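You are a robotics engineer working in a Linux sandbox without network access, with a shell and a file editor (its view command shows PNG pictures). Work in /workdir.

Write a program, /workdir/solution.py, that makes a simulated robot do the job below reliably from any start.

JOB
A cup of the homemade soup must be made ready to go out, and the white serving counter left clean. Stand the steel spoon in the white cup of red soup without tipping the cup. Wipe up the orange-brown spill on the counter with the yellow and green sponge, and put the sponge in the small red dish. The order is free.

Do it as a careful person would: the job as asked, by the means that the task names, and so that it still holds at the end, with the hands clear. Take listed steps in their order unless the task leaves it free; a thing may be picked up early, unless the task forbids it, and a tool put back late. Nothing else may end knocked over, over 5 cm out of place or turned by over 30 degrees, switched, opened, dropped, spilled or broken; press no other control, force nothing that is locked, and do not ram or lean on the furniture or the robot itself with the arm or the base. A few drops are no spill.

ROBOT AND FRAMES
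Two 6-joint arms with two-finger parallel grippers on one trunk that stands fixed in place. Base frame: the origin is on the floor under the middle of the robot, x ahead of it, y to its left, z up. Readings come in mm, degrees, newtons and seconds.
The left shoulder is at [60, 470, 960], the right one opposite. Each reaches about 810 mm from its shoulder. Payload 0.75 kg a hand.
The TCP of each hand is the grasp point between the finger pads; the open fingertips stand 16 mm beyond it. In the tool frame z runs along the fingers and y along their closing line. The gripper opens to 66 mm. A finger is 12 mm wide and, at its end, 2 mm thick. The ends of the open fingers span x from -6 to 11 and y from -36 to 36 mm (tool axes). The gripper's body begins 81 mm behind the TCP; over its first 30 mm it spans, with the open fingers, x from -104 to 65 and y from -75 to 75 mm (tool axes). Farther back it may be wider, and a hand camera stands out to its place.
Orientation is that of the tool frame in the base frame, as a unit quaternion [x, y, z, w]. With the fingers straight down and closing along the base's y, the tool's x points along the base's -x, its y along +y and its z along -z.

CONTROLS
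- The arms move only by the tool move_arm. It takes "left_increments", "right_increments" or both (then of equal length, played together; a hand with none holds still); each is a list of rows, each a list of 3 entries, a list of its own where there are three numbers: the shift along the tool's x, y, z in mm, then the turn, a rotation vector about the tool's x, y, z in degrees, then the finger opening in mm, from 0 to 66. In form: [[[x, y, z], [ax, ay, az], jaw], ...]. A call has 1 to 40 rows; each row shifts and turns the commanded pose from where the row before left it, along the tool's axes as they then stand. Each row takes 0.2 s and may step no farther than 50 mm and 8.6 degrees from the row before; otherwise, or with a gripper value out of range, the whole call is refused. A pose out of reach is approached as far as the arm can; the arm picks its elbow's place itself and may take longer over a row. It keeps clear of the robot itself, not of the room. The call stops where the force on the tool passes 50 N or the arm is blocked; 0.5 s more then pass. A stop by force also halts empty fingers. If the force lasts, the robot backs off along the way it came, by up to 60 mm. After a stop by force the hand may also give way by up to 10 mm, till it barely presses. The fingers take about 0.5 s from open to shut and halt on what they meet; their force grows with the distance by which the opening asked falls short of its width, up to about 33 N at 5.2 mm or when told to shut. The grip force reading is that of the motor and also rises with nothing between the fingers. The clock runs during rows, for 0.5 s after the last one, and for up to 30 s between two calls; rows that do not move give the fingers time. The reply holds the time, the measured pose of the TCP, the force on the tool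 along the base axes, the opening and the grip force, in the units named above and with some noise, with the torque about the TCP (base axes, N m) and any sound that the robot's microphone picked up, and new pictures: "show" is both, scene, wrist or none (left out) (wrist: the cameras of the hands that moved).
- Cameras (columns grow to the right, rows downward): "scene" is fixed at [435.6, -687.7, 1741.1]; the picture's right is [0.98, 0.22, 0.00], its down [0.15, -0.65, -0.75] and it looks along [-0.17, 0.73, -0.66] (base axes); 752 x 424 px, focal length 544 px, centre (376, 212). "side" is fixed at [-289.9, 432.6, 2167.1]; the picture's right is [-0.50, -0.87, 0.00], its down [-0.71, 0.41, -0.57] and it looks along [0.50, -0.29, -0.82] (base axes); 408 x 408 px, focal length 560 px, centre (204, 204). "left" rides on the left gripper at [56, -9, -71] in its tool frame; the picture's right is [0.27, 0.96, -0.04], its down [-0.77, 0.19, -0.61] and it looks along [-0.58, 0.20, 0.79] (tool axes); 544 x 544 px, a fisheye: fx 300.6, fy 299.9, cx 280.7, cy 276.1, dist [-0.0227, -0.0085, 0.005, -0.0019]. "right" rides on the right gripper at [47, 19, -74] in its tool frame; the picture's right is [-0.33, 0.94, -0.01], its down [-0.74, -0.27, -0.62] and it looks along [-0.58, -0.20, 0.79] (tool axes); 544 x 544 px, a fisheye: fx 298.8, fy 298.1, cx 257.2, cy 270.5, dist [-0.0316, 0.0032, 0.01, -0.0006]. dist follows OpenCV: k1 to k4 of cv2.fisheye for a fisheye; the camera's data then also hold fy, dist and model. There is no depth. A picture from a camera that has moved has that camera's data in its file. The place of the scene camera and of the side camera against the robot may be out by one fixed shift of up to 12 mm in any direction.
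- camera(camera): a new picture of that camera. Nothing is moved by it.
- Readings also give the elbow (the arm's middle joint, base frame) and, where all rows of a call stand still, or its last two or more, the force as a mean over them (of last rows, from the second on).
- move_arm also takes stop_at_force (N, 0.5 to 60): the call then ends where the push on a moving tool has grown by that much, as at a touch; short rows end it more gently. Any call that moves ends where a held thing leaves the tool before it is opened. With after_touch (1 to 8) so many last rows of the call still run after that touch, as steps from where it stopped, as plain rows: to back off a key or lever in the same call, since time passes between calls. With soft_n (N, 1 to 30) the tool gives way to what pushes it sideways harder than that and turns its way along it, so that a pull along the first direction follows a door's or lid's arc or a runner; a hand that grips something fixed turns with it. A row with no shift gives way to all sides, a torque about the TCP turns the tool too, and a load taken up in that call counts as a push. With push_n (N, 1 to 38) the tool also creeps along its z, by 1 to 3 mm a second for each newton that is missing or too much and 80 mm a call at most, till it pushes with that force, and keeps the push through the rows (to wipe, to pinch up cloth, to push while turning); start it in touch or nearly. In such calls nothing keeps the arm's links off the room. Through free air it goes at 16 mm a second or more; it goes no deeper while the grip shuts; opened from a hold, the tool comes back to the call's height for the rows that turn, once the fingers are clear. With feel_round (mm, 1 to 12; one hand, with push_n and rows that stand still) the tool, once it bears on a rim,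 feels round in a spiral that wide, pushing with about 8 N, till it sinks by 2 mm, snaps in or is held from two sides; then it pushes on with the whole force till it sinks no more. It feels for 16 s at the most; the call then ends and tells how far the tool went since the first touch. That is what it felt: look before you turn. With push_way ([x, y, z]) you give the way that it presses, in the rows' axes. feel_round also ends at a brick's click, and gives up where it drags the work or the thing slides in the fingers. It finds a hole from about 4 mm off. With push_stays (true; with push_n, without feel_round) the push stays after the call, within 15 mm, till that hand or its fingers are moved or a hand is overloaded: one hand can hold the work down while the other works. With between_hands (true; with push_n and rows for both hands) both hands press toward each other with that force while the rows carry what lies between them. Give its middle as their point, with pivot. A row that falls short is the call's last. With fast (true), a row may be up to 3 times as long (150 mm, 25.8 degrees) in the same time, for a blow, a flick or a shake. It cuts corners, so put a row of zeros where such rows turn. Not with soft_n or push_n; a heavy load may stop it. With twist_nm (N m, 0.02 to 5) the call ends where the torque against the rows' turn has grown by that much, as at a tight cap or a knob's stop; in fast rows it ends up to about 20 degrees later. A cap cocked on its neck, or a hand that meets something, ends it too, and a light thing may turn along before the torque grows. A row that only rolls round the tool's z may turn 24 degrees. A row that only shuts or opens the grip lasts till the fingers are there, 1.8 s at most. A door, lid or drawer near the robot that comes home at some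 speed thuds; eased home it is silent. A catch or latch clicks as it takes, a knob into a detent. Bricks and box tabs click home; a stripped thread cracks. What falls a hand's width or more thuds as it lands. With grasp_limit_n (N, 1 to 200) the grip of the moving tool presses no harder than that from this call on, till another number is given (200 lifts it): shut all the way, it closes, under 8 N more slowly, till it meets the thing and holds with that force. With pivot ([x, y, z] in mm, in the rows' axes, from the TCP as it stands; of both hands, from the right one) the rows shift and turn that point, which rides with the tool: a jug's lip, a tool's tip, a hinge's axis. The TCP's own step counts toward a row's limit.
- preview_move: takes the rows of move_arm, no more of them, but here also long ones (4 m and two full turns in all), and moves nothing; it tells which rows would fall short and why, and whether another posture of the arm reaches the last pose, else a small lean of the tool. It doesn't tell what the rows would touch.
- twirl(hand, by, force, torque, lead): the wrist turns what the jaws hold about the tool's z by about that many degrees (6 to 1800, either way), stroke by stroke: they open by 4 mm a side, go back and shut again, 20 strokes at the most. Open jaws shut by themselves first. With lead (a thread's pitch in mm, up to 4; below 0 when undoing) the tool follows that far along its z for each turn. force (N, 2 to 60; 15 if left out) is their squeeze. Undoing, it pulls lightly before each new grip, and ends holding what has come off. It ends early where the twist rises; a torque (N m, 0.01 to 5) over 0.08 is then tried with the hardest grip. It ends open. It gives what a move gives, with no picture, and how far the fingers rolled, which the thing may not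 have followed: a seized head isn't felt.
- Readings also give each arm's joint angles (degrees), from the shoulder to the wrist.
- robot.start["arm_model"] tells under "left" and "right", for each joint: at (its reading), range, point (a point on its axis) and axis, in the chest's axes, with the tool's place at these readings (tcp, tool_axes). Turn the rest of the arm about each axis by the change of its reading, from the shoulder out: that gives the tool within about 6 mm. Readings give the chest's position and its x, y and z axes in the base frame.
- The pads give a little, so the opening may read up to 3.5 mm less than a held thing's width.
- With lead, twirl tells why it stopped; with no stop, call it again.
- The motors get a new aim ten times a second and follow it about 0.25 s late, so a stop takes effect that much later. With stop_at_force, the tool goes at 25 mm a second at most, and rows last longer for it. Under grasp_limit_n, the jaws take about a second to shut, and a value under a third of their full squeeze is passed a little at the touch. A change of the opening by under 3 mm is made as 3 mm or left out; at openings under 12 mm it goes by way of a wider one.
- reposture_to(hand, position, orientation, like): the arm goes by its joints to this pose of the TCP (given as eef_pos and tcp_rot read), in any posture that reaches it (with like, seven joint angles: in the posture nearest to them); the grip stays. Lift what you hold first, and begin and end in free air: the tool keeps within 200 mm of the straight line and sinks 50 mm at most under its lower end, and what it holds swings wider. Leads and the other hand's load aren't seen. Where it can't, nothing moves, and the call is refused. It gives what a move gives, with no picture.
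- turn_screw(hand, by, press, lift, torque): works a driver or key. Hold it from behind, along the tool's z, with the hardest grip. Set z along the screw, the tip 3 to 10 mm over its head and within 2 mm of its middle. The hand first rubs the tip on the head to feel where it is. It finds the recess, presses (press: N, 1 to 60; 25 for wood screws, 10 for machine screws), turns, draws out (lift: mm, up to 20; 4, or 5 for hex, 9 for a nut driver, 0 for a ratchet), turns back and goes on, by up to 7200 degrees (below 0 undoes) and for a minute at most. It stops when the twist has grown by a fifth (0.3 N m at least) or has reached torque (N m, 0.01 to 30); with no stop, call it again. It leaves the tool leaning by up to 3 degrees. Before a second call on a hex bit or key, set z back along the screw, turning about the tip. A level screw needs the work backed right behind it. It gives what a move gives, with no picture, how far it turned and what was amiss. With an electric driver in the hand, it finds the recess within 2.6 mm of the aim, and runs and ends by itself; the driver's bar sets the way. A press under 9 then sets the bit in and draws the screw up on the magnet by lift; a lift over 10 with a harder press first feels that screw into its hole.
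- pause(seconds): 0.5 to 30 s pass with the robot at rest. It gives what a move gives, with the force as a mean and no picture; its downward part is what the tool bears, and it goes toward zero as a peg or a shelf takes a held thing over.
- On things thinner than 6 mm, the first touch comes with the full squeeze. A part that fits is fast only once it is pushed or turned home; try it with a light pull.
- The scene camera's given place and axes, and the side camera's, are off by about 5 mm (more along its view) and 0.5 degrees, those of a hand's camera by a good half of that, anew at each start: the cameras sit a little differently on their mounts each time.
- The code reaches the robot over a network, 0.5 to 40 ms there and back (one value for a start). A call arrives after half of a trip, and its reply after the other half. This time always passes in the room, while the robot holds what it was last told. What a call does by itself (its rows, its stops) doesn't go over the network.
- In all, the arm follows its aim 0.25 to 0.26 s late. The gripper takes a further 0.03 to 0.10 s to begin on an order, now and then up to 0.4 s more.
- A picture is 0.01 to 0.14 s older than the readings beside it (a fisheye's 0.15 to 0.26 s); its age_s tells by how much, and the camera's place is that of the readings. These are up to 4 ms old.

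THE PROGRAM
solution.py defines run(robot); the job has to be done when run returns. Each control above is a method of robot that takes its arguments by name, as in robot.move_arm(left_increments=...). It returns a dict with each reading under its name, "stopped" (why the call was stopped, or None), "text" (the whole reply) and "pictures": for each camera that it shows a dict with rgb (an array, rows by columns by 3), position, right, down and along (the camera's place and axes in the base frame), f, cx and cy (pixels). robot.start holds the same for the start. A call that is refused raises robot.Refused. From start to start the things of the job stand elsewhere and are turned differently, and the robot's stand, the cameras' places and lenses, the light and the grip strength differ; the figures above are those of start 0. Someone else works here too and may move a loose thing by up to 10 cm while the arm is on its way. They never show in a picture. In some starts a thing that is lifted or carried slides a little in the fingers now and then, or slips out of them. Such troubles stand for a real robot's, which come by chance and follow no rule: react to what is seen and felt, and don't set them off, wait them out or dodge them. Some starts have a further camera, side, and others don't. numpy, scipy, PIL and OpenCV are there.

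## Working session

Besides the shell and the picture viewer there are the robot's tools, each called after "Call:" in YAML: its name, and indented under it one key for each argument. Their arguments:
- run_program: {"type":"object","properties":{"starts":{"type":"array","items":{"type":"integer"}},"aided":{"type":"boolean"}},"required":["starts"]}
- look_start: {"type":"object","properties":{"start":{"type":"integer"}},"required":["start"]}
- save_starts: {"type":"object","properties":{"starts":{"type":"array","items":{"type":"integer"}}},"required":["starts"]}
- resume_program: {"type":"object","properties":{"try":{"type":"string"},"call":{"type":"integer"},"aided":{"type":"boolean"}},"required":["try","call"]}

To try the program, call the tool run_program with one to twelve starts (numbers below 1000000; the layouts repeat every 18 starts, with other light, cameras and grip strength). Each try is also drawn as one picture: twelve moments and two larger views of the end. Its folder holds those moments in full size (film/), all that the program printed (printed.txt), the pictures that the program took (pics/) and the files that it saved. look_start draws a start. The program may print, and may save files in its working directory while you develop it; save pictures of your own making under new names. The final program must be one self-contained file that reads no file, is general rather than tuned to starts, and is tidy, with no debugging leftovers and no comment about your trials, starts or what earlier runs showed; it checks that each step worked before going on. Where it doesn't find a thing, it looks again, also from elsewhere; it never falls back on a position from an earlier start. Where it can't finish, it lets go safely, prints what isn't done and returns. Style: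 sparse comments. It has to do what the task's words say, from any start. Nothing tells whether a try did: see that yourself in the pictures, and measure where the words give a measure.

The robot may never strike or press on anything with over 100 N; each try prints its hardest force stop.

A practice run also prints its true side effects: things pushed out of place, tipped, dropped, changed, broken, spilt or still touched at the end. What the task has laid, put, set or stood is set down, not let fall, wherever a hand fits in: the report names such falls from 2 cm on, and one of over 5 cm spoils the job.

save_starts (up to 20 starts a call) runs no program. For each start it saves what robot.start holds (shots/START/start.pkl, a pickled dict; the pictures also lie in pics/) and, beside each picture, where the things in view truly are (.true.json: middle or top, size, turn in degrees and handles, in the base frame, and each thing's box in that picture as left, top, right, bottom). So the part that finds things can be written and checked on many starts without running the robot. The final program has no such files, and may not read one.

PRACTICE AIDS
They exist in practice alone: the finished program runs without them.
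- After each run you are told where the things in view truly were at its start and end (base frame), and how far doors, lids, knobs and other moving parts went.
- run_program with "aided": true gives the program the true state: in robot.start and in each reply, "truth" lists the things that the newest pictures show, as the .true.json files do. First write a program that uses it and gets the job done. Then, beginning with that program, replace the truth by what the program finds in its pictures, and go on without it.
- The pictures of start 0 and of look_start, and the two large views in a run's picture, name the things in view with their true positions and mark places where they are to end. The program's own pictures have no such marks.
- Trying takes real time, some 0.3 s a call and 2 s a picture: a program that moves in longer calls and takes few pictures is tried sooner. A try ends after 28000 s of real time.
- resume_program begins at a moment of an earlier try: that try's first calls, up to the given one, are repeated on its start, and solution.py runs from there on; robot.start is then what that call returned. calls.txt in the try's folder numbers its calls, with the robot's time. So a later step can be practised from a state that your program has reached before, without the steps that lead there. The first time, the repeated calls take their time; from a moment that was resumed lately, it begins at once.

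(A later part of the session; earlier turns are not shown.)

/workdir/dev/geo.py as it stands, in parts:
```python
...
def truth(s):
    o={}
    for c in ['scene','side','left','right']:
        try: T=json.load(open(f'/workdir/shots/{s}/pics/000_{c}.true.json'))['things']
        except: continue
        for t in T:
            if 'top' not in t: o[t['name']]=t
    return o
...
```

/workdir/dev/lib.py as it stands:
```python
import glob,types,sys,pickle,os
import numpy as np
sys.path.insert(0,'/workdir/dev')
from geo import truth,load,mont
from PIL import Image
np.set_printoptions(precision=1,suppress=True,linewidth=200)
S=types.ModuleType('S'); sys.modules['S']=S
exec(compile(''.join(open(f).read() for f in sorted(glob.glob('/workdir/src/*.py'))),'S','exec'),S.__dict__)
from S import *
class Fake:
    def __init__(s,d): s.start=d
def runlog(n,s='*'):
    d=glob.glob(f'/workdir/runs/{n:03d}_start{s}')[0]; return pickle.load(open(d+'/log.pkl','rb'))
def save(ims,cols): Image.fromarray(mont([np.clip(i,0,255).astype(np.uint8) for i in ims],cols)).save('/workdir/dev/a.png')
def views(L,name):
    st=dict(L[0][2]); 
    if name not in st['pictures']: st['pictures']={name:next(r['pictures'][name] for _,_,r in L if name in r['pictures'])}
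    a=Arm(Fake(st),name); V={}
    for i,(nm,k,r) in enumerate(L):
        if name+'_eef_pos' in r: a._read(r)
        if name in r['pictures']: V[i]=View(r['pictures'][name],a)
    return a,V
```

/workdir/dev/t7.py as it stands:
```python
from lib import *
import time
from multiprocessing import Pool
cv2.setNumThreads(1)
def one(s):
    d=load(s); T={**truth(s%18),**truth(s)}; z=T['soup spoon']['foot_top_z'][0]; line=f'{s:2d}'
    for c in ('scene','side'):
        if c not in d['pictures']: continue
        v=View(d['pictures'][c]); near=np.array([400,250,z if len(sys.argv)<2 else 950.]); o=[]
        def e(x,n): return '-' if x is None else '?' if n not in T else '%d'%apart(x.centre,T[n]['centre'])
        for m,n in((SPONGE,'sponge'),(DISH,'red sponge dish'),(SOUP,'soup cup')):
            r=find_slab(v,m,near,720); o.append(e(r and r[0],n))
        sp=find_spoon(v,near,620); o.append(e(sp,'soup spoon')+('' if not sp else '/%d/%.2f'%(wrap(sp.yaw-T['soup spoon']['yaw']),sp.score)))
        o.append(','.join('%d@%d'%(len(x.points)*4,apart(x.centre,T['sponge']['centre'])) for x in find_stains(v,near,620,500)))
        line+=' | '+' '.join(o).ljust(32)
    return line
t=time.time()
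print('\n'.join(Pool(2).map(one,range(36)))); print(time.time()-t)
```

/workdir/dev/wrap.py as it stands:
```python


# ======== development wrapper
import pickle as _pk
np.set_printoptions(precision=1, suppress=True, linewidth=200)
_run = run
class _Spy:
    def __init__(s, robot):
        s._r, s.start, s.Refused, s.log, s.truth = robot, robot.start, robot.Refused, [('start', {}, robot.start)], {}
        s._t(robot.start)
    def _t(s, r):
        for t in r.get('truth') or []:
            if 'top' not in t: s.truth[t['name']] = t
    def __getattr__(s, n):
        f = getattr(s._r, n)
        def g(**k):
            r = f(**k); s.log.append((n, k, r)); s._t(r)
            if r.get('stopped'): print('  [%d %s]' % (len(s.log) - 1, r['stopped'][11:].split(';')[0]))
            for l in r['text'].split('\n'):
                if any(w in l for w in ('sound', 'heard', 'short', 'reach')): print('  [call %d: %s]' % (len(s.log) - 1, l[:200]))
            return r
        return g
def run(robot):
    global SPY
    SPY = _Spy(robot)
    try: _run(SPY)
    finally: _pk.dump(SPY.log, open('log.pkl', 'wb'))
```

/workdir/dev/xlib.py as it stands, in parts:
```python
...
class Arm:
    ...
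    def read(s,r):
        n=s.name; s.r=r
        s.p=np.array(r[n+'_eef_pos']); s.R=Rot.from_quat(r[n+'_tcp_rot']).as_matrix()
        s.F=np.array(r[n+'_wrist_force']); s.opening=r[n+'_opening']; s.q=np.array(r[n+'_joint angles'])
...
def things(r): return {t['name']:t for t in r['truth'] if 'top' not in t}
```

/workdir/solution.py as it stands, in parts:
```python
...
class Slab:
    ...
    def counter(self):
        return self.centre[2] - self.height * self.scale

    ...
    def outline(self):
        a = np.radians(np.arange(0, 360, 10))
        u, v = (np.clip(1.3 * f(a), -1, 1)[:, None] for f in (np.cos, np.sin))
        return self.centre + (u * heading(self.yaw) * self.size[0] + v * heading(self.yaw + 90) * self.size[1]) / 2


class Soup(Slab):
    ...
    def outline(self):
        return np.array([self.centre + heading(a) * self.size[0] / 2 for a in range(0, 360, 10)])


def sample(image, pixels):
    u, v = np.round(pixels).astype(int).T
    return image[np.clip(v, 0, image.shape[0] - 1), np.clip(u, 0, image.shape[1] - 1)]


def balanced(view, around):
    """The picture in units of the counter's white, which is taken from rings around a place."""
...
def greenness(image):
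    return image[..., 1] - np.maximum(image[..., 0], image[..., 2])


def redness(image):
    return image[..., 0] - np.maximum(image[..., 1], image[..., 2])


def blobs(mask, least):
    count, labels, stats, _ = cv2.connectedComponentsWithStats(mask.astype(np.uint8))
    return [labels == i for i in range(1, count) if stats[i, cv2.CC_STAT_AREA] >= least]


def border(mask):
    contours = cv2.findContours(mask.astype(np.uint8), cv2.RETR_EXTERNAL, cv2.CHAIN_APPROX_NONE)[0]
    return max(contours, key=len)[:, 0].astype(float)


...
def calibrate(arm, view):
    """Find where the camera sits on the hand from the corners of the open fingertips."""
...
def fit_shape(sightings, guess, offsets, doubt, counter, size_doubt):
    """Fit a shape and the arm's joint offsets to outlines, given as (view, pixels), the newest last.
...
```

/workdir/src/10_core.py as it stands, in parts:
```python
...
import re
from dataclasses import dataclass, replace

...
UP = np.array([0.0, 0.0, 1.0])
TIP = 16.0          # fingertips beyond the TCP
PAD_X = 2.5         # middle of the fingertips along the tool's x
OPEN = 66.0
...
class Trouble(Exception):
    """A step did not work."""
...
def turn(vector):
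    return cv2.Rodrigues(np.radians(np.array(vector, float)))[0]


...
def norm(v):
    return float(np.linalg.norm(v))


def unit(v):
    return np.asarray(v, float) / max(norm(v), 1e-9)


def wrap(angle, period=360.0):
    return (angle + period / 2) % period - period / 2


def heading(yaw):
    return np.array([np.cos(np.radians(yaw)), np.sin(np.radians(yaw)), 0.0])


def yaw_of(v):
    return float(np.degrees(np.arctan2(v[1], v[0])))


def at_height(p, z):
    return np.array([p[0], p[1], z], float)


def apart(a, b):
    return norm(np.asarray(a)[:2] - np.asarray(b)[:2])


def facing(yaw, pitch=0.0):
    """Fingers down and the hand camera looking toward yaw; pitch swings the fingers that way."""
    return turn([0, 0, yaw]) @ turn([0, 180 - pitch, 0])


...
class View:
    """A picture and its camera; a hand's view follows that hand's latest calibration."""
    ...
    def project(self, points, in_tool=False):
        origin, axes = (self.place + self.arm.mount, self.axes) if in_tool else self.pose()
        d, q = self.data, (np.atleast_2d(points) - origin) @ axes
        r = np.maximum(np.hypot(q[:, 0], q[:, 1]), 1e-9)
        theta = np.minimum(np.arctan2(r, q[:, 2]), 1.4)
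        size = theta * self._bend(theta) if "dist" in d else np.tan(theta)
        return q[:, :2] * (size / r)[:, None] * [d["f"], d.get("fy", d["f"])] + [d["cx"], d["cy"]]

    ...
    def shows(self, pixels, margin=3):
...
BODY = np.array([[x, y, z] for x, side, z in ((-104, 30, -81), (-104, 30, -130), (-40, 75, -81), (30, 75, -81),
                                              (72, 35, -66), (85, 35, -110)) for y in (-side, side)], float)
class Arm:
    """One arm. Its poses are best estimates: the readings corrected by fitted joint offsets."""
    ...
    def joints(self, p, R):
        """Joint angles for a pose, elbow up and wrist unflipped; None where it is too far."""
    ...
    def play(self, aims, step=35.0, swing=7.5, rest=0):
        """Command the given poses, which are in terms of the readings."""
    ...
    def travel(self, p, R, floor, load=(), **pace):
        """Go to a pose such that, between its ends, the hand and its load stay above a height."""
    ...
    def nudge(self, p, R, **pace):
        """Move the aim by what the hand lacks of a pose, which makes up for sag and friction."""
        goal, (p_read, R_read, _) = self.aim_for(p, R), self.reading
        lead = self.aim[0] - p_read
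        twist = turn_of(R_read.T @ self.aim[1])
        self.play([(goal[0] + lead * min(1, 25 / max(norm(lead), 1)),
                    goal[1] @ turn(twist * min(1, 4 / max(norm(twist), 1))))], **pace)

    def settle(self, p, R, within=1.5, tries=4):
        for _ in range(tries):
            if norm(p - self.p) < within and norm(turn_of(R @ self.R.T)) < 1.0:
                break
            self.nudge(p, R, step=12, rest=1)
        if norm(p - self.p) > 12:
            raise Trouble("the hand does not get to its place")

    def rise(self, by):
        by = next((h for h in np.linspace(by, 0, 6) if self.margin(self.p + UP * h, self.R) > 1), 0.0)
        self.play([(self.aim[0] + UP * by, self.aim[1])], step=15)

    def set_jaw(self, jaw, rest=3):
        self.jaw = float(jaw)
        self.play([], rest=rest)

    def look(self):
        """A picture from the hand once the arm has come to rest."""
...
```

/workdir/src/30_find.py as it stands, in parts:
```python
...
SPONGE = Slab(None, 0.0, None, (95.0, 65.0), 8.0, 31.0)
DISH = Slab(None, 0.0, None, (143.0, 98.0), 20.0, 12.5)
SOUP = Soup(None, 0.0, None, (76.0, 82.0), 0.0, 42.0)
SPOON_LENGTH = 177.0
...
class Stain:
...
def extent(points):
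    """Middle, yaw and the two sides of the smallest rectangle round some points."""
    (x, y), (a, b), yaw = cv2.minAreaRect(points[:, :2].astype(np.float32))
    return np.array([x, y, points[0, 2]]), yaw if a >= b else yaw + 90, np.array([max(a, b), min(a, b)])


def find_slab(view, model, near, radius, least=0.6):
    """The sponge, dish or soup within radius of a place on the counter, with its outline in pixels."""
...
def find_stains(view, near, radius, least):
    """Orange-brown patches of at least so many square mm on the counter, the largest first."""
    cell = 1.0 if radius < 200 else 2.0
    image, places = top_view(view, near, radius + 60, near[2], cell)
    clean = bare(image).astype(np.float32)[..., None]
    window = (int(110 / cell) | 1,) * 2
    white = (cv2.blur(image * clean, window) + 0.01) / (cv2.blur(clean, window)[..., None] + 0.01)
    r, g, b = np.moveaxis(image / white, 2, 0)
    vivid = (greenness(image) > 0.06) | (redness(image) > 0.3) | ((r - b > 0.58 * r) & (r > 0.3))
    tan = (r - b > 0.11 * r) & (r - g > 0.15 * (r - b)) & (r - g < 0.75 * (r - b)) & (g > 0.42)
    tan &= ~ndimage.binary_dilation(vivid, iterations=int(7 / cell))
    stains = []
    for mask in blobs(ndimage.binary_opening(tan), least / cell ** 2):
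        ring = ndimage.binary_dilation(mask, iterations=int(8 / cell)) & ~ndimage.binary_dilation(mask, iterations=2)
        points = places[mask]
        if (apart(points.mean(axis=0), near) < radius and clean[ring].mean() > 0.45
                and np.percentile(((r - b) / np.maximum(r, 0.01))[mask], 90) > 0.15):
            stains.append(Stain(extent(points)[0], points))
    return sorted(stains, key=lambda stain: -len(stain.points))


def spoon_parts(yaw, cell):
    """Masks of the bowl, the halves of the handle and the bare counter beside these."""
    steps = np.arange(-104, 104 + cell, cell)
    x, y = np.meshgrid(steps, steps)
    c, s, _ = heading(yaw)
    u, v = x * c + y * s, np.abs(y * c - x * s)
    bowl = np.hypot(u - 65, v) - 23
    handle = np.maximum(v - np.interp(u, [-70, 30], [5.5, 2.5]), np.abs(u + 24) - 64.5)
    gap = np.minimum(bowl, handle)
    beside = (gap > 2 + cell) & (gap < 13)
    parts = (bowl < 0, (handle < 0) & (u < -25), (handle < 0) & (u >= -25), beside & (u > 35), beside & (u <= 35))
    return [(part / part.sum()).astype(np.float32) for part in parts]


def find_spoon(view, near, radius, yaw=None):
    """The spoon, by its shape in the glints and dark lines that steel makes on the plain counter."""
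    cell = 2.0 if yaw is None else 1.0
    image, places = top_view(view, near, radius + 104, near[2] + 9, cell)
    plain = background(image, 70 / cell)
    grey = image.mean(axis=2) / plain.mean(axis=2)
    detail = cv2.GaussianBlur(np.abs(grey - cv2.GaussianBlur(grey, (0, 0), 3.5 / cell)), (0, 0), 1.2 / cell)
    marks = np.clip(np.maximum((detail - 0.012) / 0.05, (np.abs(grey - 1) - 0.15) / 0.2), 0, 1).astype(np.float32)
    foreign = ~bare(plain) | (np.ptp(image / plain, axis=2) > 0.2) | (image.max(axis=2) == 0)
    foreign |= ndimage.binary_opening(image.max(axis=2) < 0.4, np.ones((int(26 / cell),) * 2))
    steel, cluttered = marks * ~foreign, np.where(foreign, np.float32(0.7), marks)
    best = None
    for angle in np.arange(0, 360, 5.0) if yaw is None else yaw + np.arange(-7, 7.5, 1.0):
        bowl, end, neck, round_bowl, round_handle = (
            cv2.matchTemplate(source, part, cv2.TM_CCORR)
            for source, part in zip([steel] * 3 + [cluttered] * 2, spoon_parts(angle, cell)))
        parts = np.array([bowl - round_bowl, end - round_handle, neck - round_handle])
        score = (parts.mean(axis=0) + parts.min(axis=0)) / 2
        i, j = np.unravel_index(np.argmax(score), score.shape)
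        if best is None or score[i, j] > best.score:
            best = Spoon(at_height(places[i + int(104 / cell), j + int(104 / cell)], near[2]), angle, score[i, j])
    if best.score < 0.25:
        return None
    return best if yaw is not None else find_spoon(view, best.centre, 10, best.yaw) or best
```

View /workdir/dev/a.png

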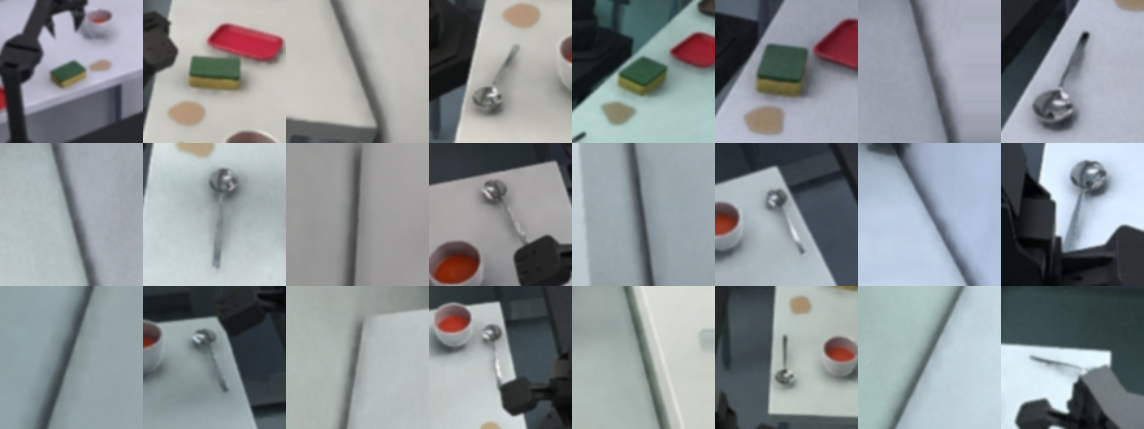

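```bash
cd /workdir; python3 - <<'E'
s=open('src/30_find.py').read()
s=s.replace('''    vivid = (greenness(image) > 0.06) | (redness(image) > 0.3) | ((r - b > 0.58 * r) & (r > 0.3))
    tan = (r - b > 0.11 * r) & (r - g > 0.15 * (r - b)) & (r - g < 0.75 * (r - b)) & (g > 0.42)
    tan &= ~ndimage.binary_dilation(vivid, iterations=int(7 / cell))
''','''    green = greenness(image) > np.maximum(0.04, 0.17 * image[..., 1])
    yellow = (r - b > 0.25 * r) & (r - g < 0.3 * (r - b)) & ndimage.maximum_filter(green, int(80 / cell))
    tan = (r - b > 0.11 * r) & (r - g > 0.2 * (r - b)) & (r - g < 0.8 * (r - b)) & (g > 0.42)
    tan &= ~ndimage.binary_dilation(ndimage.binary_opening(green | yellow | (redness(image) > 0.3)),
                                    iterations=int(7 / cell))
''')
s=s.replace('"""Masks of the bowl, the halves of the handle and the bare counter beside these."""','"""Masks of the bowl\'s flanks, the halves of the handle and the bare counter beside these."""')
s=s.replace('''    u, v = x * c + y * s, np.abs(y * c - x * s)
''','''    u, v = x * c + y * s, y * c - x * s
''').replace("np.maximum(v - np.interp","np.maximum(np.abs(v) - np.interp")
s=s.replace('''    parts = (bowl < 0, (handle < 0) & (u < -25), (handle < 0) & (u >= -25), beside & (u > 35), beside & (u <= 35))
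''','''    parts = ((bowl < 0) & (v > 8), (bowl < 0) & (v < -8), (handle < 0) & (u < -25), (handle < 0) & (u >= -25),
             beside & (u > 35), beside & (u <= 35))
''')
s=s.replace("bowl, end, neck, round_bowl","left, right, end, neck, round_bowl").replace("[steel] * 3","[steel] * 4").replace("[bowl - round_bowl,","[np.minimum(left, right) - round_bowl,")
s=s.replace("score = (parts.mean(axis=0) + parts.min(axis=0)) / 2","score = np.minimum((parts.mean(axis=0) + parts.min(axis=0)) / 2, 1.5 * parts[0])")
open('src/30_find.py','w').write(s)
E
cat > src/40_scene.py <<'E'

# ---------------------------------------------------------------- the workplace

MODELS = {"sponge": SPONGE, "dish": DISH, "cup": SOUP}
JOINT_DRIFT = np.diag([0.15, 0.4, 0.4, 0.6, 0.8, 0.6]) ** 2


def finger_points(opening, side):
    corners = [[7.5, 0, 16], [-2, 0, 16], [7.5, 2, 16], [-2, 2, 16], [18, 0, -48], [-14, 0, -48], [17, 36, -25],
               [-10, 36, -25], [22, 44, -50], [-14, 44, -50], [20, 0, -80], [20, 44, -80]]
    return (np.array(corners, float) + [0, opening / 2, 0]) * [1, side, 1]


def free_sight(arm, opening, load=()):
    """The pixels of a hand's camera that neither its fingers nor its load cover."""
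    covered = np.zeros(arm.lens.rgb.shape[:2], np.uint8)
    for corners in [finger_points(opening, -1), finger_points(opening, 1), np.array(load)]:
        if len(corners):
            points = (corners[:, None] + corners[None]).reshape(-1, 3) / 2
            cv2.fillConvexPoly(covered, cv2.convexHull(arm.lens.project(points, True).astype(np.int32)), 1)
    return cv2.dilate(covered, np.ones((21, 21))) == 0


def share_seen(arm, free, points, p, R):
    pixels = arm.lens.project((points - p) @ R, in_tool=True)
    return float(np.mean(sample(free, pixels) & arm.lens.shows(pixels, 20)))


def leaning(arm, place, yaw, out=0.0, aside=0.0):
    """An orientation whose fingers lean away from the shoulder and to its left by so much."""
    bearing = yaw_of(place - arm.shoulder)
    return turn(heading(bearing - 90) * out + heading(bearing) * aside) @ facing(yaw)


def upright(arm, place, in_tool, yaw, out=0.0, aside=0.0, room=4.0):
    """The least leaning pose that has a place at the given point of the tool frame."""
    for extra in range(0, 61, 3):
        for swing in (0, -12, 12):
            R = leaning(arm, place, yaw + swing, out + extra, aside)
            if arm.margin(place - R @ in_tool, R) > room:
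                return place - R @ in_tool, R
    raise Trouble("a place is out of reach")


class Scene:
    """What is known of the counter and the things on it."""

    def __init__(self, robot):
        self.robot = robot
        self.arms = [Arm(robot, "left"), Arm(robot, "right")]
        self.fixed = [name for name in ("scene", "side") if name in robot.start["pictures"]]
        self.level, self.level_doubt = self.arms[0].shoulder[2] - 10, 40.0
        self.things, self.spots = {}, []
        views = [View(robot.start["pictures"][name]) for name in self.fixed]
        for name in ("sponge", "dish", "cup", "spill", "spoon"):
            self.pick_out(name, views)

    def place(self, name):
        return at_height(self.things[name].centre, self.level)

    def nearest_arm(self, *places):
        return min(self.arms, key=lambda arm: max(apart(arm.shoulder, place) for place in places))

    def overhang(self, point):
        """How far a point lies outside the part of the counter on which things were seen."""
        hull = cv2.convexHull(np.array(self.spots, np.float32)[:, :2].copy())
        return max(0.0, -cv2.pointPolygonTest(hull, (float(point[0]), float(point[1])), True))

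    def pick_out(self, name, views, near=None, radius=650.0):
        """Look for a thing in some pictures and note where it is."""
        near = at_height([400, 200] if near is None else near, self.level)
        found = []
        for view in views:
            if name == "spoon":
                found.append(find_spoon(view, near, radius))
            elif name == "spill":
                found += find_stains(view, near, radius, 600)
            else:
                found.append((find_slab(view, MODELS[name], near, radius * 1.15) or [None])[0])
        found = [thing for thing in found if thing and apart(self.nearest_arm(thing.centre).shoulder, thing.centre) < 850]
        if not found:
            return False
        if name == "spoon":
            found.sort(key=lambda spoon: -spoon.score)
        elif name == "spill":
            found.sort(key=lambda stain: -len(stain.points))
        self.things[name] = found[0]
        self.spots.append(found[0].centre)
        return True

    def fixed_views(self):
        return [View(self.robot.camera(camera=name)["pictures"][name]) for name in self.fixed]

    def park(self, arm):
        home = at_height(arm.shoulder + [240, 0, 0], self.level + 215)
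        if norm(arm.p - home) > 60:
            arm.travel(home, facing(0), self.level + 160)

    def make_room(self, arm):
        for other in self.arms:
            if other is not arm:
                self.park(other)

    def view_of(self, arm, place, distance, yaw=None, out=0.0, aside=0.0):
        """Bring the empty hand's camera over a place and take a picture."""
        yaw = yaw_of(place - arm.shoulder) if yaw is None else yaw
        arm.jaw = OPEN
        arm.travel(*upright(arm, place, [12, 0, distance], yaw, out, aside), self.level + 95 + self.level_doubt)
        view = arm.look()
        calibrate(arm, view)
        return view

    def search(self, name):
        """Find a thing anew: by the fixed cameras, with the arms out of their way, then from the hands."""
        self.things.pop(name, None)
        if self.pick_out(name, self.fixed_views()):
            return
        for arm in self.arms:
            self.park(arm)
        if self.pick_out(name, self.fixed_views()):
            return
        places = [self.place(other) for other in ("cup", "spill", "dish", "sponge", "spoon") if other in self.things]
        for place in places + [at_height([420, y], self.level) for y in (-150, 150, 450)]:
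            arm = self.nearest_arm(place)
            self.make_room(arm)
            for swing in (-45, 45):
                view = self.view_of(arm, place, 260, yaw_of(place - arm.shoulder) + swing)
                if self.pick_out(name, [view], place, 320):
                    return
        raise Trouble(f"the {name} is nowhere to be seen")

    def need(self, name):
        if name not in self.things:
            self.search(name)
        return self.place(name)

    def measure(self, arm, name, stations):
        """Measure a thing from some stations, each a distance, a turn and two leans of the hand."""
        self.need(name)
        gauge = Gauge(self, arm, name)
        for distance, swing, out, aside in stations * 2:
            place = self.things[name].centre
            gauge.add(self.view_of(arm, place, distance + self.level_doubt, yaw_of(place - arm.shoulder) + swing,
                                   out, aside))
            if len(gauge.sightings) >= len(stations):
                return gauge
        del self.things[name]
        raise Trouble(f"the {name} cannot be measured")


class Gauge:
    """Gathers one hand's views of a thing; starts afresh when they show that it has been moved."""

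    def __init__(self, scene, arm, name, size=None):
        self.scene, self.arm, self.name, self.sightings = scene, arm, name, []
        self.prior = arm.offsets, arm.doubt + JOINT_DRIFT, (scene.level, scene.level_doubt)
        self.size, self.size_doubt = (np.array(MODELS[name].usual), 0.04) if size is None else (size, 0.01)

    def add(self, view, least=0.45):
        scene, known = self.scene, self.scene.things[self.name]
        found = find_slab(view, MODELS[self.name], scene.place(self.name), 160, least)
        if not found:
            return False
        seen, newest = found[0], [(view, found[1])]
        trials = [(self.sightings[-3:] + newest, known)] if self.sightings else []
        for sightings, guess in trials + [(newest, seen), (newest, known)]:
            shape, offsets, doubt, miss = fit_shape(sightings, replace(guess, size=self.size), *self.prior,
                                                    self.size_doubt)
            change = offsets - self.prior[0]
            surprise = change @ np.linalg.solve(self.prior[1], change)
            note(self.name, len(sightings), shape.centre, shape.yaw, shape.size, offsets, "miss", miss, surprise)  #DEV
            if miss < 1.6 and surprise < 30:
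                self.sightings, scene.things[self.name] = sightings, shape
                self.arm.offsets, self.arm.doubt = offsets, doubt
                scene.level = shape.counter
                scene.level_doubt = min(scene.level_doubt, 12.0 if len(sightings) == 1 else 4.0)
                return True
        return False

E
cat > src/50_sponge.py <<'E'

# ---------------------------------------------------------------- the sponge

GRIP_DEPTH = 23.0       # fingertips below the sponge's top
SQUEEZE = 40.0


class Wiper:
    """Takes the sponge, wipes with it and puts it in the dish."""

    def __init__(self, scene):
        self.scene, self.arm = scene, None
        self.sole = None        # the middle of the held sponge's underside, in the tool frame
        self.sizes = {}
        self.clean = self.stowed = False

    def load(self):
        return [self.sole + [x, y, z] for x in (-52, 52) for y in (-37, 37) for z in (0, -35)]

    def check_hold(self):
        if self.arm.grip < 1.5:
            self.arm.play([], rest=2)
        if self.arm.grip < 1.5:
            self.sole = None
            raise Trouble("the sponge has slipped out")

    def survey(self):
        scene = self.scene
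        self.arm = scene.nearest_arm(*(scene.need(name) for name in ("sponge", "spill", "dish")))
        scene.make_room(self.arm)
        scene.measure(self.arm, "dish", [(170, 0, 0, 0), (150, 35, 20, 0), (150, -35, 5, 15)])
        self.sizes["dish"] = scene.things["dish"].size
        if not self.inspect():
            scene.search("spill")
            self.inspect()

    def inspect(self):
        """Look over the spill's place with the empty hand; tells whether a stain is there."""
        place = self.scene.place("spill")
        return self.note_stains(self.scene.view_of(self.arm, place, 140), 110)

    def note_stains(self, view, radius):
        stains = find_stains(view, self.scene.place("spill"), radius, 8)
        note("stains", [(len(s.points), s.centre) for s in stains])  #DEV
        if stains:
            points = np.concatenate([stain.points for stain in stains])
            self.scene.things["spill"] = Stain(extent(points)[0], points)
        return bool(stains)

    def take(self):
        scene, arm = self.scene, self.arm
        gauge = scene.measure(arm, "sponge", [(130, 0, 10, 0)])
        sponge = scene.things["sponge"]
        overview = gauge.sightings[-1][0]
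        bearing = yaw_of(sponge.centre - arm.shoulder)
        yaw = bearing + wrap(sponge.yaw - bearing, 180)
        for height in (80, 45, 30, 30, 30, 30):
            before, yaw = sponge.centre, yaw + wrap(sponge.yaw - yaw, 180)
            p, R = upright(arm, sponge.centre + UP * height, [PAD_X, 0, 0], yaw, room=2)
            arm.travel(p, R, scene.level + min(height + 10, 80))
            arm.settle(p, R, 4, 2)
            if not gauge.add(arm.look()):
                raise Trouble("the sponge is not under the hand")
            sponge = scene.things["sponge"]
            if height == 30 and apart(before, sponge.centre) < 4:
                break
        else:
            raise Trouble("the sponge does not stay in its place")
        self.sizes["sponge"] = sponge.size
        self.straddle(sponge, yaw + wrap(sponge.yaw - yaw, 180), overview)
        arm.set_jaw(SQUEEZE, 5)
        self.sole = arm.R.T @ (UP * (scene.level - arm.p[2])) + [PAD_X, 0, 0]
        arm.rise(35)
        self.check_hold()

    def straddle(self, sponge, yaw, overview):
        """The sponge is as wide as the open fingers, so they are worked over it like a shoehorn:
        one goes down beside it and pushes it along while the other rolls down over the far edge."""
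        arm, ground = self.arm, self.scene.place("sponge")
        image = balanced(overview, ground, 130)

        def room(way):
            strip = [ground + way * d + heading(yaw) * s for d in range(45, 100, 6) for s in range(-45, 46, 15)]
            reach = arm.margin(sponge.centre + way * 30, turn(np.cross(way, UP) * 16) @ facing(yaw))
            return np.mean(sample(image, overview.project(strip)).min(axis=1) > 0.4) + min(reach, 5) / 10

        way = max((heading(yaw + 90), heading(yaw - 90)), key=room)
        R = upright(arm, sponge.centre + way * 28, [0, 0, 0], yaw, room=2)[1]

        def pose(roll, along, depth):
            rolled, half = turn(np.cross(way, UP) * roll) @ R, OPEN / 2 * np.sign(way @ R[:, 1])
            first_tip = sponge.centre + way * (along - OPEN / 2) - UP * depth
            return first_tip - rolled @ [PAD_X, -half, TIP], rolled

        arm.settle(*pose(16, -8, -6))
        arm.settle(*pose(16, -8, 11), within=2)
        for stage in ((16, 3, 12), (11, 7, 13), (6, 10, 14), (0, 14, 16), (0, 20, 17), (0, 26, 19)):
            arm.nudge(*pose(*stage), step=4)
        for _ in range(3):
            self.loosen()
            arm.settle(*pose(0, 27, GRIP_DEPTH), tries=3)
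            if self.depth_in_hand(arm.look()) > GRIP_DEPTH - 7:
                return
        self.withdraw()
        raise Trouble("the fingers did not get down beside the sponge")

    def depth_in_hand(self, view):
        """How far the undented top of the sponge stands up between the open fingers; 0 if it is not there."""
        image = balanced(view, at_height(self.arm.p, self.scene.level), 130)
        green = blobs(greenness(image) > np.maximum(0.02, 0.15 * image[..., 1]), 5000)
        if not green:
            return 0.0
        rays = view.rays(border(max(green, key=np.sum))) @ view.axes.T
        origin, size = view.place + self.arm.mount, self.sizes["sponge"]

        def misses(x):
            points = origin + rays * ((x[2] - origin[2]) / np.maximum(rays[:, 2], 0.05))[:, None]
            return replace(SPONGE, centre=x[:3], yaw=x[3], size=size).distance(points)

        fit = least_squares(misses, [PAD_X, 0, TIP - GRIP_DEPTH, 0], loss="soft_l1")
        note("in hand", fit.x, np.percentile(np.abs(misses(fit.x)), [50, 90, 98]))  #DEV
        return TIP - fit.x[2] if np.percentile(np.abs(misses(fit.x)), 98) < 4.5 and abs(fit.x[1]) < 5 else 0.0

    def loosen(self):
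        """A brief squeeze: the fingers open faster than the foam follows, which frees it."""
        self.arm.set_jaw(OPEN - 8, 2)
        self.arm.set_jaw(OPEN, 2)

    def withdraw(self):
        """Leave the sponge where it stands, though it clings between the open fingers."""
        arm = self.arm
        p, R = arm.p, arm.R
        arm.set_jaw(OPEN)
        self.sole = None
        for height in (7, 14, 21):
            arm.settle(p + UP * height, R, 2.5, 2)
            self.loosen()
        arm.settle(p + UP * 36, R, 4, 2)
        for _ in range(3):
            if self.depth_in_hand(arm.look()) < 1:
                break
            self.loosen()
        arm.rise(60)

    def glance(self, points, toward):
        """A picture of some points past the held sponge, taken from over the counter."""
        arm, middle = self.arm, points.mean(axis=0)
        free, best = free_sight(arm, SQUEEZE, self.load()), None
        way, now = unit(at_height(toward - middle, 0)), yaw_of(-arm.R[:, 0])
        for distance, height, yaw, out in product((70, 100, 130, 160), (80, 120, 160), range(0, 360, 15), (0, 15, 30)):
            place = at_height(middle + way * distance, self.scene.level + height)
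            R = leaning(arm, place, yaw, out)
            p = place - R @ self.sole
            if arm.margin(p, R) > 5:
                merit = share_seen(arm, free, points, p, R) - abs(wrap(yaw - now)) / 1500 - height / 1500 - out / 300
                if best is None or merit > best[0]:
                    best = merit, p, R
        if best is None:
            raise Trouble("there is no place to look from")
        note("glance", best[0])  #DEV
        arm.travel(best[1], best[2], self.scene.level + 75, self.load())
        view = arm.look()
        self.check_hold()
        return view

    def wipe(self):
        scene, arm = self.scene, self.arm
        stain, place = scene.things["spill"], scene.place("spill")
        yaw = yaw_of(-arm.R[:, 0])
        radius = np.clip(max(apart(point, place) for point in stain.points[::5]) - 8, 18, 45)
        far = place + unit(at_height(place - arm.shoulder, 0)) * radius
        R = upright(arm, far + UP * 10, self.sole, yaw, room=3)[1]
        p = place - R @ self.sole
        arm.travel(p + UP * 25, R, scene.level + 25, self.load())
        arm.settle(p - UP * 2, R, 2, 3)
        for angle in range(0, 721, 45):
            arm.nudge(p + heading(angle) * radius - UP * 3, R, step=8)
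            note("w", arm.p - p, arm.aim[0][2] - arm.reading[0][2], arm.grip)  #DEV
            self.check_hold()
        arm.nudge(p - UP * 3, R, step=8)
        arm.rise(45)
        self.check_hold()
        rim = np.array([place + heading(a) * (radius + 25) for a in range(0, 360, 20)])
        self.clean = not self.note_stains(self.glance(rim, scene.place("dish")), 90)

    def put_away(self):
        scene, arm = self.scene, self.arm
        gauge = Gauge(scene, arm, "dish", self.sizes["dish"])
        for _ in range(4):
            before = scene.things["dish"]
            if gauge.add(self.glance(before.outline(), scene.place("spill"))):
                if apart(before.centre, scene.things["dish"].centre) < 8:
                    break
            else:
                scene.pick_out("dish", scene.fixed_views())
        else:
            raise Trouble("the dish is not to be seen")
        dish = scene.things["dish"]
        bearing = yaw_of(dish.centre - arm.shoulder)
        floor = scene.place("dish") + UP * 4
        R = upright(arm, floor + UP * 35, self.sole, bearing + wrap(dish.yaw - bearing, 180), room=2)[1]
        p = floor - R @ self.sole
        arm.travel(p + UP * 30, R, scene.level + 34, self.load())
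        arm.settle(p + UP * 18, R, 2, 3)
        self.check_hold()
        arm.settle(p, R, 2, 3)
        scene.things["sponge"] = replace(scene.things["sponge"], centre=floor + UP * SPONGE.height, yaw=dish.yaw)
        self.withdraw()

    def is_in_dish(self):
        scene = self.scene
        place = scene.place("dish")
        view = scene.view_of(self.arm, place, 150)
        sponge, dish = find_slab(view, SPONGE, place + UP * 4, 200), scene.things["dish"]
        if not sponge:
            return False
        note("in dish", sponge[0].centre - dish.centre, dish.distance(sponge[0].outline()).max())  #DEV
        scene.things["sponge"] = sponge[0]
        return dish.distance(sponge[0].outline()).max() < -1

    def work(self):
        if "dish" not in self.sizes:
            self.survey()
        if self.sole is None:
            self.stowed = False
            self.take()
        for _ in range(4):
            if not self.clean:
                self.wipe()
        self.put_away()
        self.stowed = self.is_in_dish()
        self.clean = not self.inspect()
        if not (self.clean and self.stowed):
            raise Trouble("the check after wiping failed")

E
cat > src/60_spoon.py <<'E'

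# ---------------------------------------------------------------- the spoon

SPOON_JAW = 36.0
HANDLE_GRIP = 32.0      # from the spoon's middle toward the handle's end
SPOON_SLOPE = 51.0      # a little steeper than it comes to rest in the cup
CUP_RADIUS, CUP_HEIGHT = 48.0, 71.0


class Server:
    """Takes the spoon by its handle and stands it in the cup."""

    def __init__(self, scene):
        self.scene, self.arm = scene, None
        self.held = None        # the middle and the axes of the held spoon, in the tool frame
        self.sizes = {}
        self.done = False

    def load(self):
        middle, axes = self.held
        return [middle + axes @ [x, y, z] for x, side in ((-90, 7), (45, 24), (90, 24)) for y in (-side, side)
                for z in (-9, 9)]

    def clearance(self, p, R):
        """The least distance of the hand, but for its fingertips, from the cup and the counter."""
        fingers = np.r_[finger_points(SPOON_JAW, -1), finger_points(SPOON_JAW, 1)]
        corners = np.r_[BODY, (BODY[:-2] + BODY[2:]) / 2, fingers]
        points = p + corners @ R.T - self.scene.place("cup")
        from_cup = np.maximum(np.hypot(points[:, 0], points[:, 1]) - CUP_RADIUS, points[:, 2] - CUP_HEIGHT)
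        return min(from_cup.min(), points[corners[:, 2] < 0, 2].min())

    def best_release(self, arm, middle, axes):
        """Cost and pose for holding the spoon in the cup, leaning as it will rest; None if out of reach."""
        cup, tip, best = self.scene.place("cup"), middle + axes[:, 0] * SPOON_LENGTH / 2, None
        for roll, yaw in product((0, -20, 20, -40, 40, -60, 60, -80, 80, -110, 110), range(0, 360, 15)):
            if best and best[0] < abs(roll) / 10:
                break
            R = turn([0, 0, yaw]) @ turn([0, SPOON_SLOPE, 0]) @ turn([roll, 0, 0]) @ axes.T
            p = cup + heading(yaw) * 13 + UP * 11 - R @ tip
            margin = min(arm.margin(p, R), arm.margin(p + UP * 85, R))
            if margin > 4 and self.clearance(p, R) > 6:
                cost = abs(roll) / 10 + max(0, 18 - margin) / 2 + max(0, 20 - self.clearance(p, R)) / 2
                if best is None or cost < best[0]:
                    best = cost, p, R
        return best

    def grasp_pose(self, spoon, style):
        pitch, roll, flip = style
        R = turn(heading(spoon.yaw) * roll) @ facing(spoon.yaw, pitch) @ turn([0, 0, flip])
        return at_height(spoon.centre, self.scene.level + 8) - heading(spoon.yaw) * HANDLE_GRIP - R @ [PAD_X, 0, 9], R

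    def best_grasp(self, arm):
        """Cost and style of the grasp from which the spoon can best be stood in the cup."""
        spoon, best = self.scene.things["spoon"], (np.inf, None)
        for flip, roll, pitch in product((0, 180), (0, -8, 8, -16, 16), (0, -10, 10, -20, 20, -30, 30)):
            p, R = self.grasp_pose(spoon, (pitch, roll, flip))
            margin, clearance = min(arm.margin(p - UP * 15, R), arm.margin(p + UP * 45, R)), self.clearance(p, R)
            cost = abs(pitch) / 8 + abs(roll) / 2 + flip / 20 + max(0, 12 - margin) / 2 + max(0, 20 - clearance) / 2
            if margin > 3 and clearance > 4 and cost < best[0]:
                release = self.best_release(arm, R.T @ (self.scene.place("spoon") + UP * 9 - p),
                                            R.T @ turn([0, 0, spoon.yaw]))
                if release and cost + release[0] < best[0]:
                    best = cost + release[0], (pitch, roll, flip)
        return best

    def prepare(self):
        scene = self.scene
        scene.need("cup"), scene.need("spoon")
        self.arm = min(scene.arms, key=lambda arm: (self.best_grasp(arm)[0], apart(arm.shoulder, scene.place("spoon"))))
        scene.make_room(self.arm)
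        scene.level_doubt = max(scene.level_doubt, 6.0)
        scene.measure(self.arm, "cup", [(160, 0, 10, 0), (130, 40, 30, 0), (130, -30, 15, 22), (130, 10, 15, -22)])
        self.sizes["cup"] = scene.things["cup"].size

    def spot(self, view, radius, yaw=None):
        """Update the spoon's place from a picture; tells by how much that changed it."""
        before, spoon = self.scene.things["spoon"], find_spoon(view, self.scene.place("spoon"), radius, yaw)
        note("spoon", spoon)  #DEV
        if not spoon:
            return None
        self.scene.things["spoon"] = spoon
        return apart(before.centre, spoon.centre) + abs(wrap(before.yaw - spoon.yaw))

    def take(self):
        scene, arm = self.scene, self.arm
        for distance in (170, 115, 115, 115):
            change = self.spot(scene.view_of(arm, scene.place("spoon"), distance, scene.things["spoon"].yaw), 130)
            if change is None:
                del scene.things["spoon"]
                raise Trouble("the spoon is not where it was seen")
            if distance < 170 and change < 12:
                break
        style = self.best_grasp(arm)[1]
        note("style", arm.name, style)  #DEV
        if style is None:
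            raise Trouble("the spoon is out of this hand's reach")
        p, R = self.grasp_pose(scene.things["spoon"], style)
        arm.travel(p + UP * 45, R, scene.level + 45)
        if self.spot(arm.look(), 16, scene.things["spoon"].yaw) is None:
            raise Trouble("the spoon is not under the hand")
        spoon = scene.things["spoon"]
        p, R = self.grasp_pose(spoon, style)
        arm.jaw = SPOON_JAW
        arm.settle(p + UP * 20, R, 2, 3)
        self.touch_down(p, R)
        arm.set_jaw(0, 5)
        note("shut", arm.p - p, arm.opening)  #DEV
        R = arm.R
        ground = arm.p[2] + TIP * R[2, 2] + min(-2 * R[2, 0], 7.5 * R[2, 0])
        along = unit(R.T @ heading(spoon.yaw) * [1, 0, 1])
        across = np.array([0, np.sign(R[:, 1] @ heading(spoon.yaw + 90)), 0])
        self.held = (R.T @ (at_height(spoon.centre, ground + 9) - arm.p) * [1, 0, 1],
                     np.c_[along, across, np.cross(along, across)])
        arm.look()  #DEV
        self.check_hold()
        arm.rise(50)
        self.check_hold()

    def touch_down(self, p, R):
        """Lower the fingertips until they stop on the counter, and ease the pressure again."""
        arm, stalls = self.arm, 0
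        while stalls < 2:
            height, lead = arm.p[2], arm.reading[0][2] - arm.aim[0][2]
            if height < p[2] - 20 or lead > 30:
                raise Trouble("the counter is not felt where it was seen")
            arm.play([(arm.aim[0] + at_height(0.5 * (p - arm.p), -3), arm.aim[1])], rest=1)
            stalls = stalls + 1 if height - arm.p[2] < 0.6 and height < p[2] + 12 else 0
        arm.play([(arm.aim[0] + UP * 3, arm.aim[1])])

    def check_hold(self):
        note("hold", self.arm.opening, self.arm.grip)  #DEV
        if not 2.5 < self.arm.opening < 16:
            self.held = None
            raise Trouble("the spoon is not in the fingers")

    def glance(self, release, earlier):
        """A picture of the soup past the shut fingers, if possible with the hand turned as for letting go."""
        scene, arm = self.scene, self.arm
        soup, (middle, _) = scene.things["cup"], self.held
        free, load, best = free_sight(arm, arm.opening, self.load()), np.array(self.load()), None
        turns = [(release, 0.0)] + [(turn([0, 0, a]) @ release, 0.15) for a in (-35, 35)] + [(arm.R, 0.25)]
        for (R, cost), distance, yaw, height in product(turns, (40, 80, 120, 160), range(0, 360, 20), (18, 60)):
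            p = scene.place("cup") + heading(yaw) * distance - R @ middle
            p[2] = scene.level + CUP_HEIGHT + height - (np.r_[load, BODY] @ R[2]).min()
            if arm.margin(p, R) < 5:
                continue
            sight = p + R @ arm.lens.place - soup.centre
            merit = (share_seen(arm, free, soup.outline(), p, R) - cost - norm(sight) / 1500
                     - 3 * max(0.0, 0.75 - unit(sight)[2]) - max(0.0, scene.overhang(p + R @ middle) - 25) / 120
                     - sum(max(0.0, 1 - norm(p - other) / 60) * 0.3 for other in earlier))
            if best is None or merit > best[0]:
                best = merit, p, R
        if best is None:
            raise Trouble("there is no place to look from")
        note("glance", best[0], best[1] - soup.centre)  #DEV
        earlier.append(best[1])
        arm.travel(best[1], best[2], scene.level + CUP_HEIGHT + 18, load, step=25, swing=6)
        view = arm.look()
        self.check_hold()
        return view

    def stand(self):
        scene, arm = self.scene, self.arm
        gauge, stations = Gauge(scene, arm, "cup", self.sizes["cup"]), []
        for _ in range(6):
            before, release = scene.place("cup"), self.best_release(arm, *self.held)
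            if release is None:
                raise Trouble("the cup is out of reach")
            if not gauge.add(self.glance(release[2], stations), 0.35):
                scene.pick_out("cup", scene.fixed_views())
            elif len(gauge.sightings) >= 2 and apart(before, scene.place("cup")) < 8:
                break
        else:
            raise Trouble("the cup is not to be seen")
        p, R = release[1] + scene.place("cup") - before, release[2]
        note("release", release[0], arm.joints(p, R))  #DEV
        arm.travel(p + UP * 80, R, scene.level + CUP_HEIGHT + 12, self.load(), step=25, swing=6)
        arm.settle(p + UP * 72, R, 3, 3)
        arm.look()  #DEV
        self.check_hold()
        for height in (45, 20, 8):
            arm.nudge(p + UP * height, R, step=8)
        arm.settle(p, R, 3, 2)
        truly("down", arm.p + arm.R @ self.held[0] - scene.place("cup"))  #DEV
        arm.set_jaw(18, 3)
        arm.set_jaw(SPOON_JAW, 3)
        self.held = None
        arm.play([(arm.aim[0] - R[:, 2] * 55 + UP * 10, arm.aim[1])], step=8)
        truly("away")  #DEV

    def work(self):
        if self.held is None:
            self.prepare()
            self.take()
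        self.stand()
        self.arm.rise(60)
        self.scene.view_of(self.arm, self.scene.things["cup"].centre, 200)
        self.done = True

E
cat > src/70_run.py <<'E'

# ---------------------------------------------------------------- the job

def run(robot):
    scene = Scene(robot)
    wiper, server = Wiper(scene), Server(scene)
    wiper.work()
    server.work()
E
cat >> dev/wrap.py <<'E'
def _f(x):
    if isinstance(x, (float, np.floating)): return '%.2f' % x if abs(x) < 10 else '%.1f' % x
    if isinstance(x, np.ndarray): return '[' + ' '.join('%.1f' % v for v in x.ravel()) + ']'
    if isinstance(x, (list, tuple)): return '(' + ' '.join(map(_f, x)) + ')'
    if isinstance(x, Spoon): return _f((x.centre, x.yaw, x.score))
    return str(x)
_NOTES = open('notes.txt', 'w')
_print = print
def print(*a):
    _print(*a, file=_NOTES, flush=True)
    if not str(a[0]).startswith('  ['): _print(*a)
def note(*a): _print(len(SPY.log) - 1, *map(_f, a), file=_NOTES, flush=True)
def truly(tag, *a):
    if not SPY.truth: return
    for c in ('scene', 'side'):
        if c in SPY.start['pictures']: SPY.camera(camera=c)
    t, c = SPY.truth.get('soup spoon'), SPY.truth.get('soup cup')
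    if t and c: note('TRUE', tag, np.array(t['centre']) - at_height(c['centre'], c['foot_top_z'][0]), t['yaw'], t['tilt'], 'believed', *a)
E
cat > build.sh <<'E'
#!/bin/bash
cd /workdir
if [ "$1" = final ]; then cat src/*.py | grep -v '#DEV' > solution.py; else cat src/*.py dev/wrap.py > solution.py; fi
python3 -m py_compile solution.py
E
chmod +x build.sh; sed -i 's/^from dataclasses import dataclass, replace/&\nfrom itertools import product/' src/10_core.py; sed -i 's/^from S import \*/S.note=lambda *a:None\nfrom S import */' dev/lib.py; ./build.sh
cd dev; python3 t7.py x | sed 's/  */ /g' | awk -F'|' '{print $1, $2, "|", $3}' | sed -E 's/ [0-9?-]+ [0-9?-]+ [0-9?-]+ / /g' | paste - - 
```

```text
 0   4/2/0.61 3684@130  |  5/-1/0.64 3760@123 	 1   4/3/0.65 3280@103  |  - 3340@131 
 2   10/1/0.49 4092@107  |  3/3/0.59 4260@115 	 3   40/3/0.61 2752@180  |  13/5/0.47 3828@130 
 4   9/1/0.57 3528@114  |  8/-5/0.27 3416@118 	 5   22/1/0.70 3088@147  |  25/0/0.65 848@131 
 6   19/0/0.41 3404@167  |  34/-1/0.67 3260@128 	 7   29/0/0.29 3524@93  |  23/2/0.60 3572@134 
 8   - 3236@117  |  - 3176@112 	 9   28/1/0.58 3228@88  |  12/-174/0.29 3204@130 
10   39/-3/0.62 3472@122  |  - 3600@115 	11   13/3/0.55 3776@131  |  7/1/0.64 10244@541,3528@127
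12   10/0/0.67 3736@121  |  - 3912@130 	13   13/1/0.42 3576@136  |  6/1/0.62 3588@123 
14   20/0/0.56 3820@131  |  - 3744@109 	15   41/0/0.48 2972@128  |  26/2/0.58 2952@173 
16   29/0/0.32 3236@118  |  13/0/0.57 3276@106 	17   12/1/0.62 4252@133  |  29/-5/0.29 4228@150 
18   953/-172/0.33 3596@123  |  8/-2/0.60 3608@114 	19   9/3/0.53 3140@94  |  - 2592@126 
20   27/2/0.42 4148@98  |  25/4/0.65 4140@144 	21   26/1/0.43 3864@179  |  - 3944@172 
22   5/2/0.39 3596@122  |  8/1/0.50 3776@129 	23   32/1/0.73 2948@156  |  28/-1/0.68 1680@124 
24   21/0/0.73 3368@179  |  20/1/0.55 3316@171 	25   18/2/0.73 3716@121  |  - 3744@75 
26   19/2/0.49 3396@130  |  2/1/0.39 3380@113 	27   12/2/0.42 3416@87  |  29/-3/0.30 3296@124 
28   22/1/0.69 3368@160  |  18/-1/0.62 3428@117 	29   16/1/0.58 3760@126  |  6/0/0.54 3808@124 
30   5/4/0.62 3956@97  |  28/4/0.48 3844@140 	31   15/2/0.66 3368@131  |  - 3156@127 
32   12/-2/0.64 3708@117  |  19/-2/0.50 3640@109 	33   37/2/0.59 2988@192  |  27/2/0.49 3252@179 
34   - 3112@96  |  8/-5/0.61 3492@92 	35   19/-1/0.70 4000@105  |  6/-1/0.67 4080@131 
100.33309745788574  | 	
```

Call:
run_program:
  starts: [0]
  aided: true

```text
start 0: the program crashed; ended at 133 s after 105 calls; force stops 0; side effects: none; picture: runs/013_start0/film.png
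truly, at the start (base frame, mm): soup spoon middle [335.0, -139.0, 959.0], turned 79.0 degrees; soup cup top [502.0, -61.0, 956.0], turned 32.0 degrees; sponge middle [348.0, 212.0, 966.0]; sponge dish top [378.0, 403.0, 954.0], turned -54.0 degrees; red sponge dish middle [378.0, 403.0, 957.0], turned -54.0 degrees; soup cup middle [502.0, -61.0, 984.0], turned 32.0 degrees
truly, at the end (base frame, mm): soup spoon middle [335.0, -139.0, 959.0], turned 79.0 degrees; sponge middle [388.0, 392.0, 975.0]; soup cup middle [502.0, -61.0, 984.0], turned 32.0 degrees; red sponge dish middle [378.0, 403.0, 957.0], turned -54.0 degrees
Traceback (most recent call last):
  File "solution.py", line 1255, in run
    try: _run(SPY)
         ~~~~^^^^^
  File "solution.py", line 1228, in run
    wiper.work()
    ~~~~~~~~~~^^
  File "solution.py", line 1021, in work
    raise Trouble("the check after wiping failed")
<run_path>.Trouble: the check after wiping failed
```

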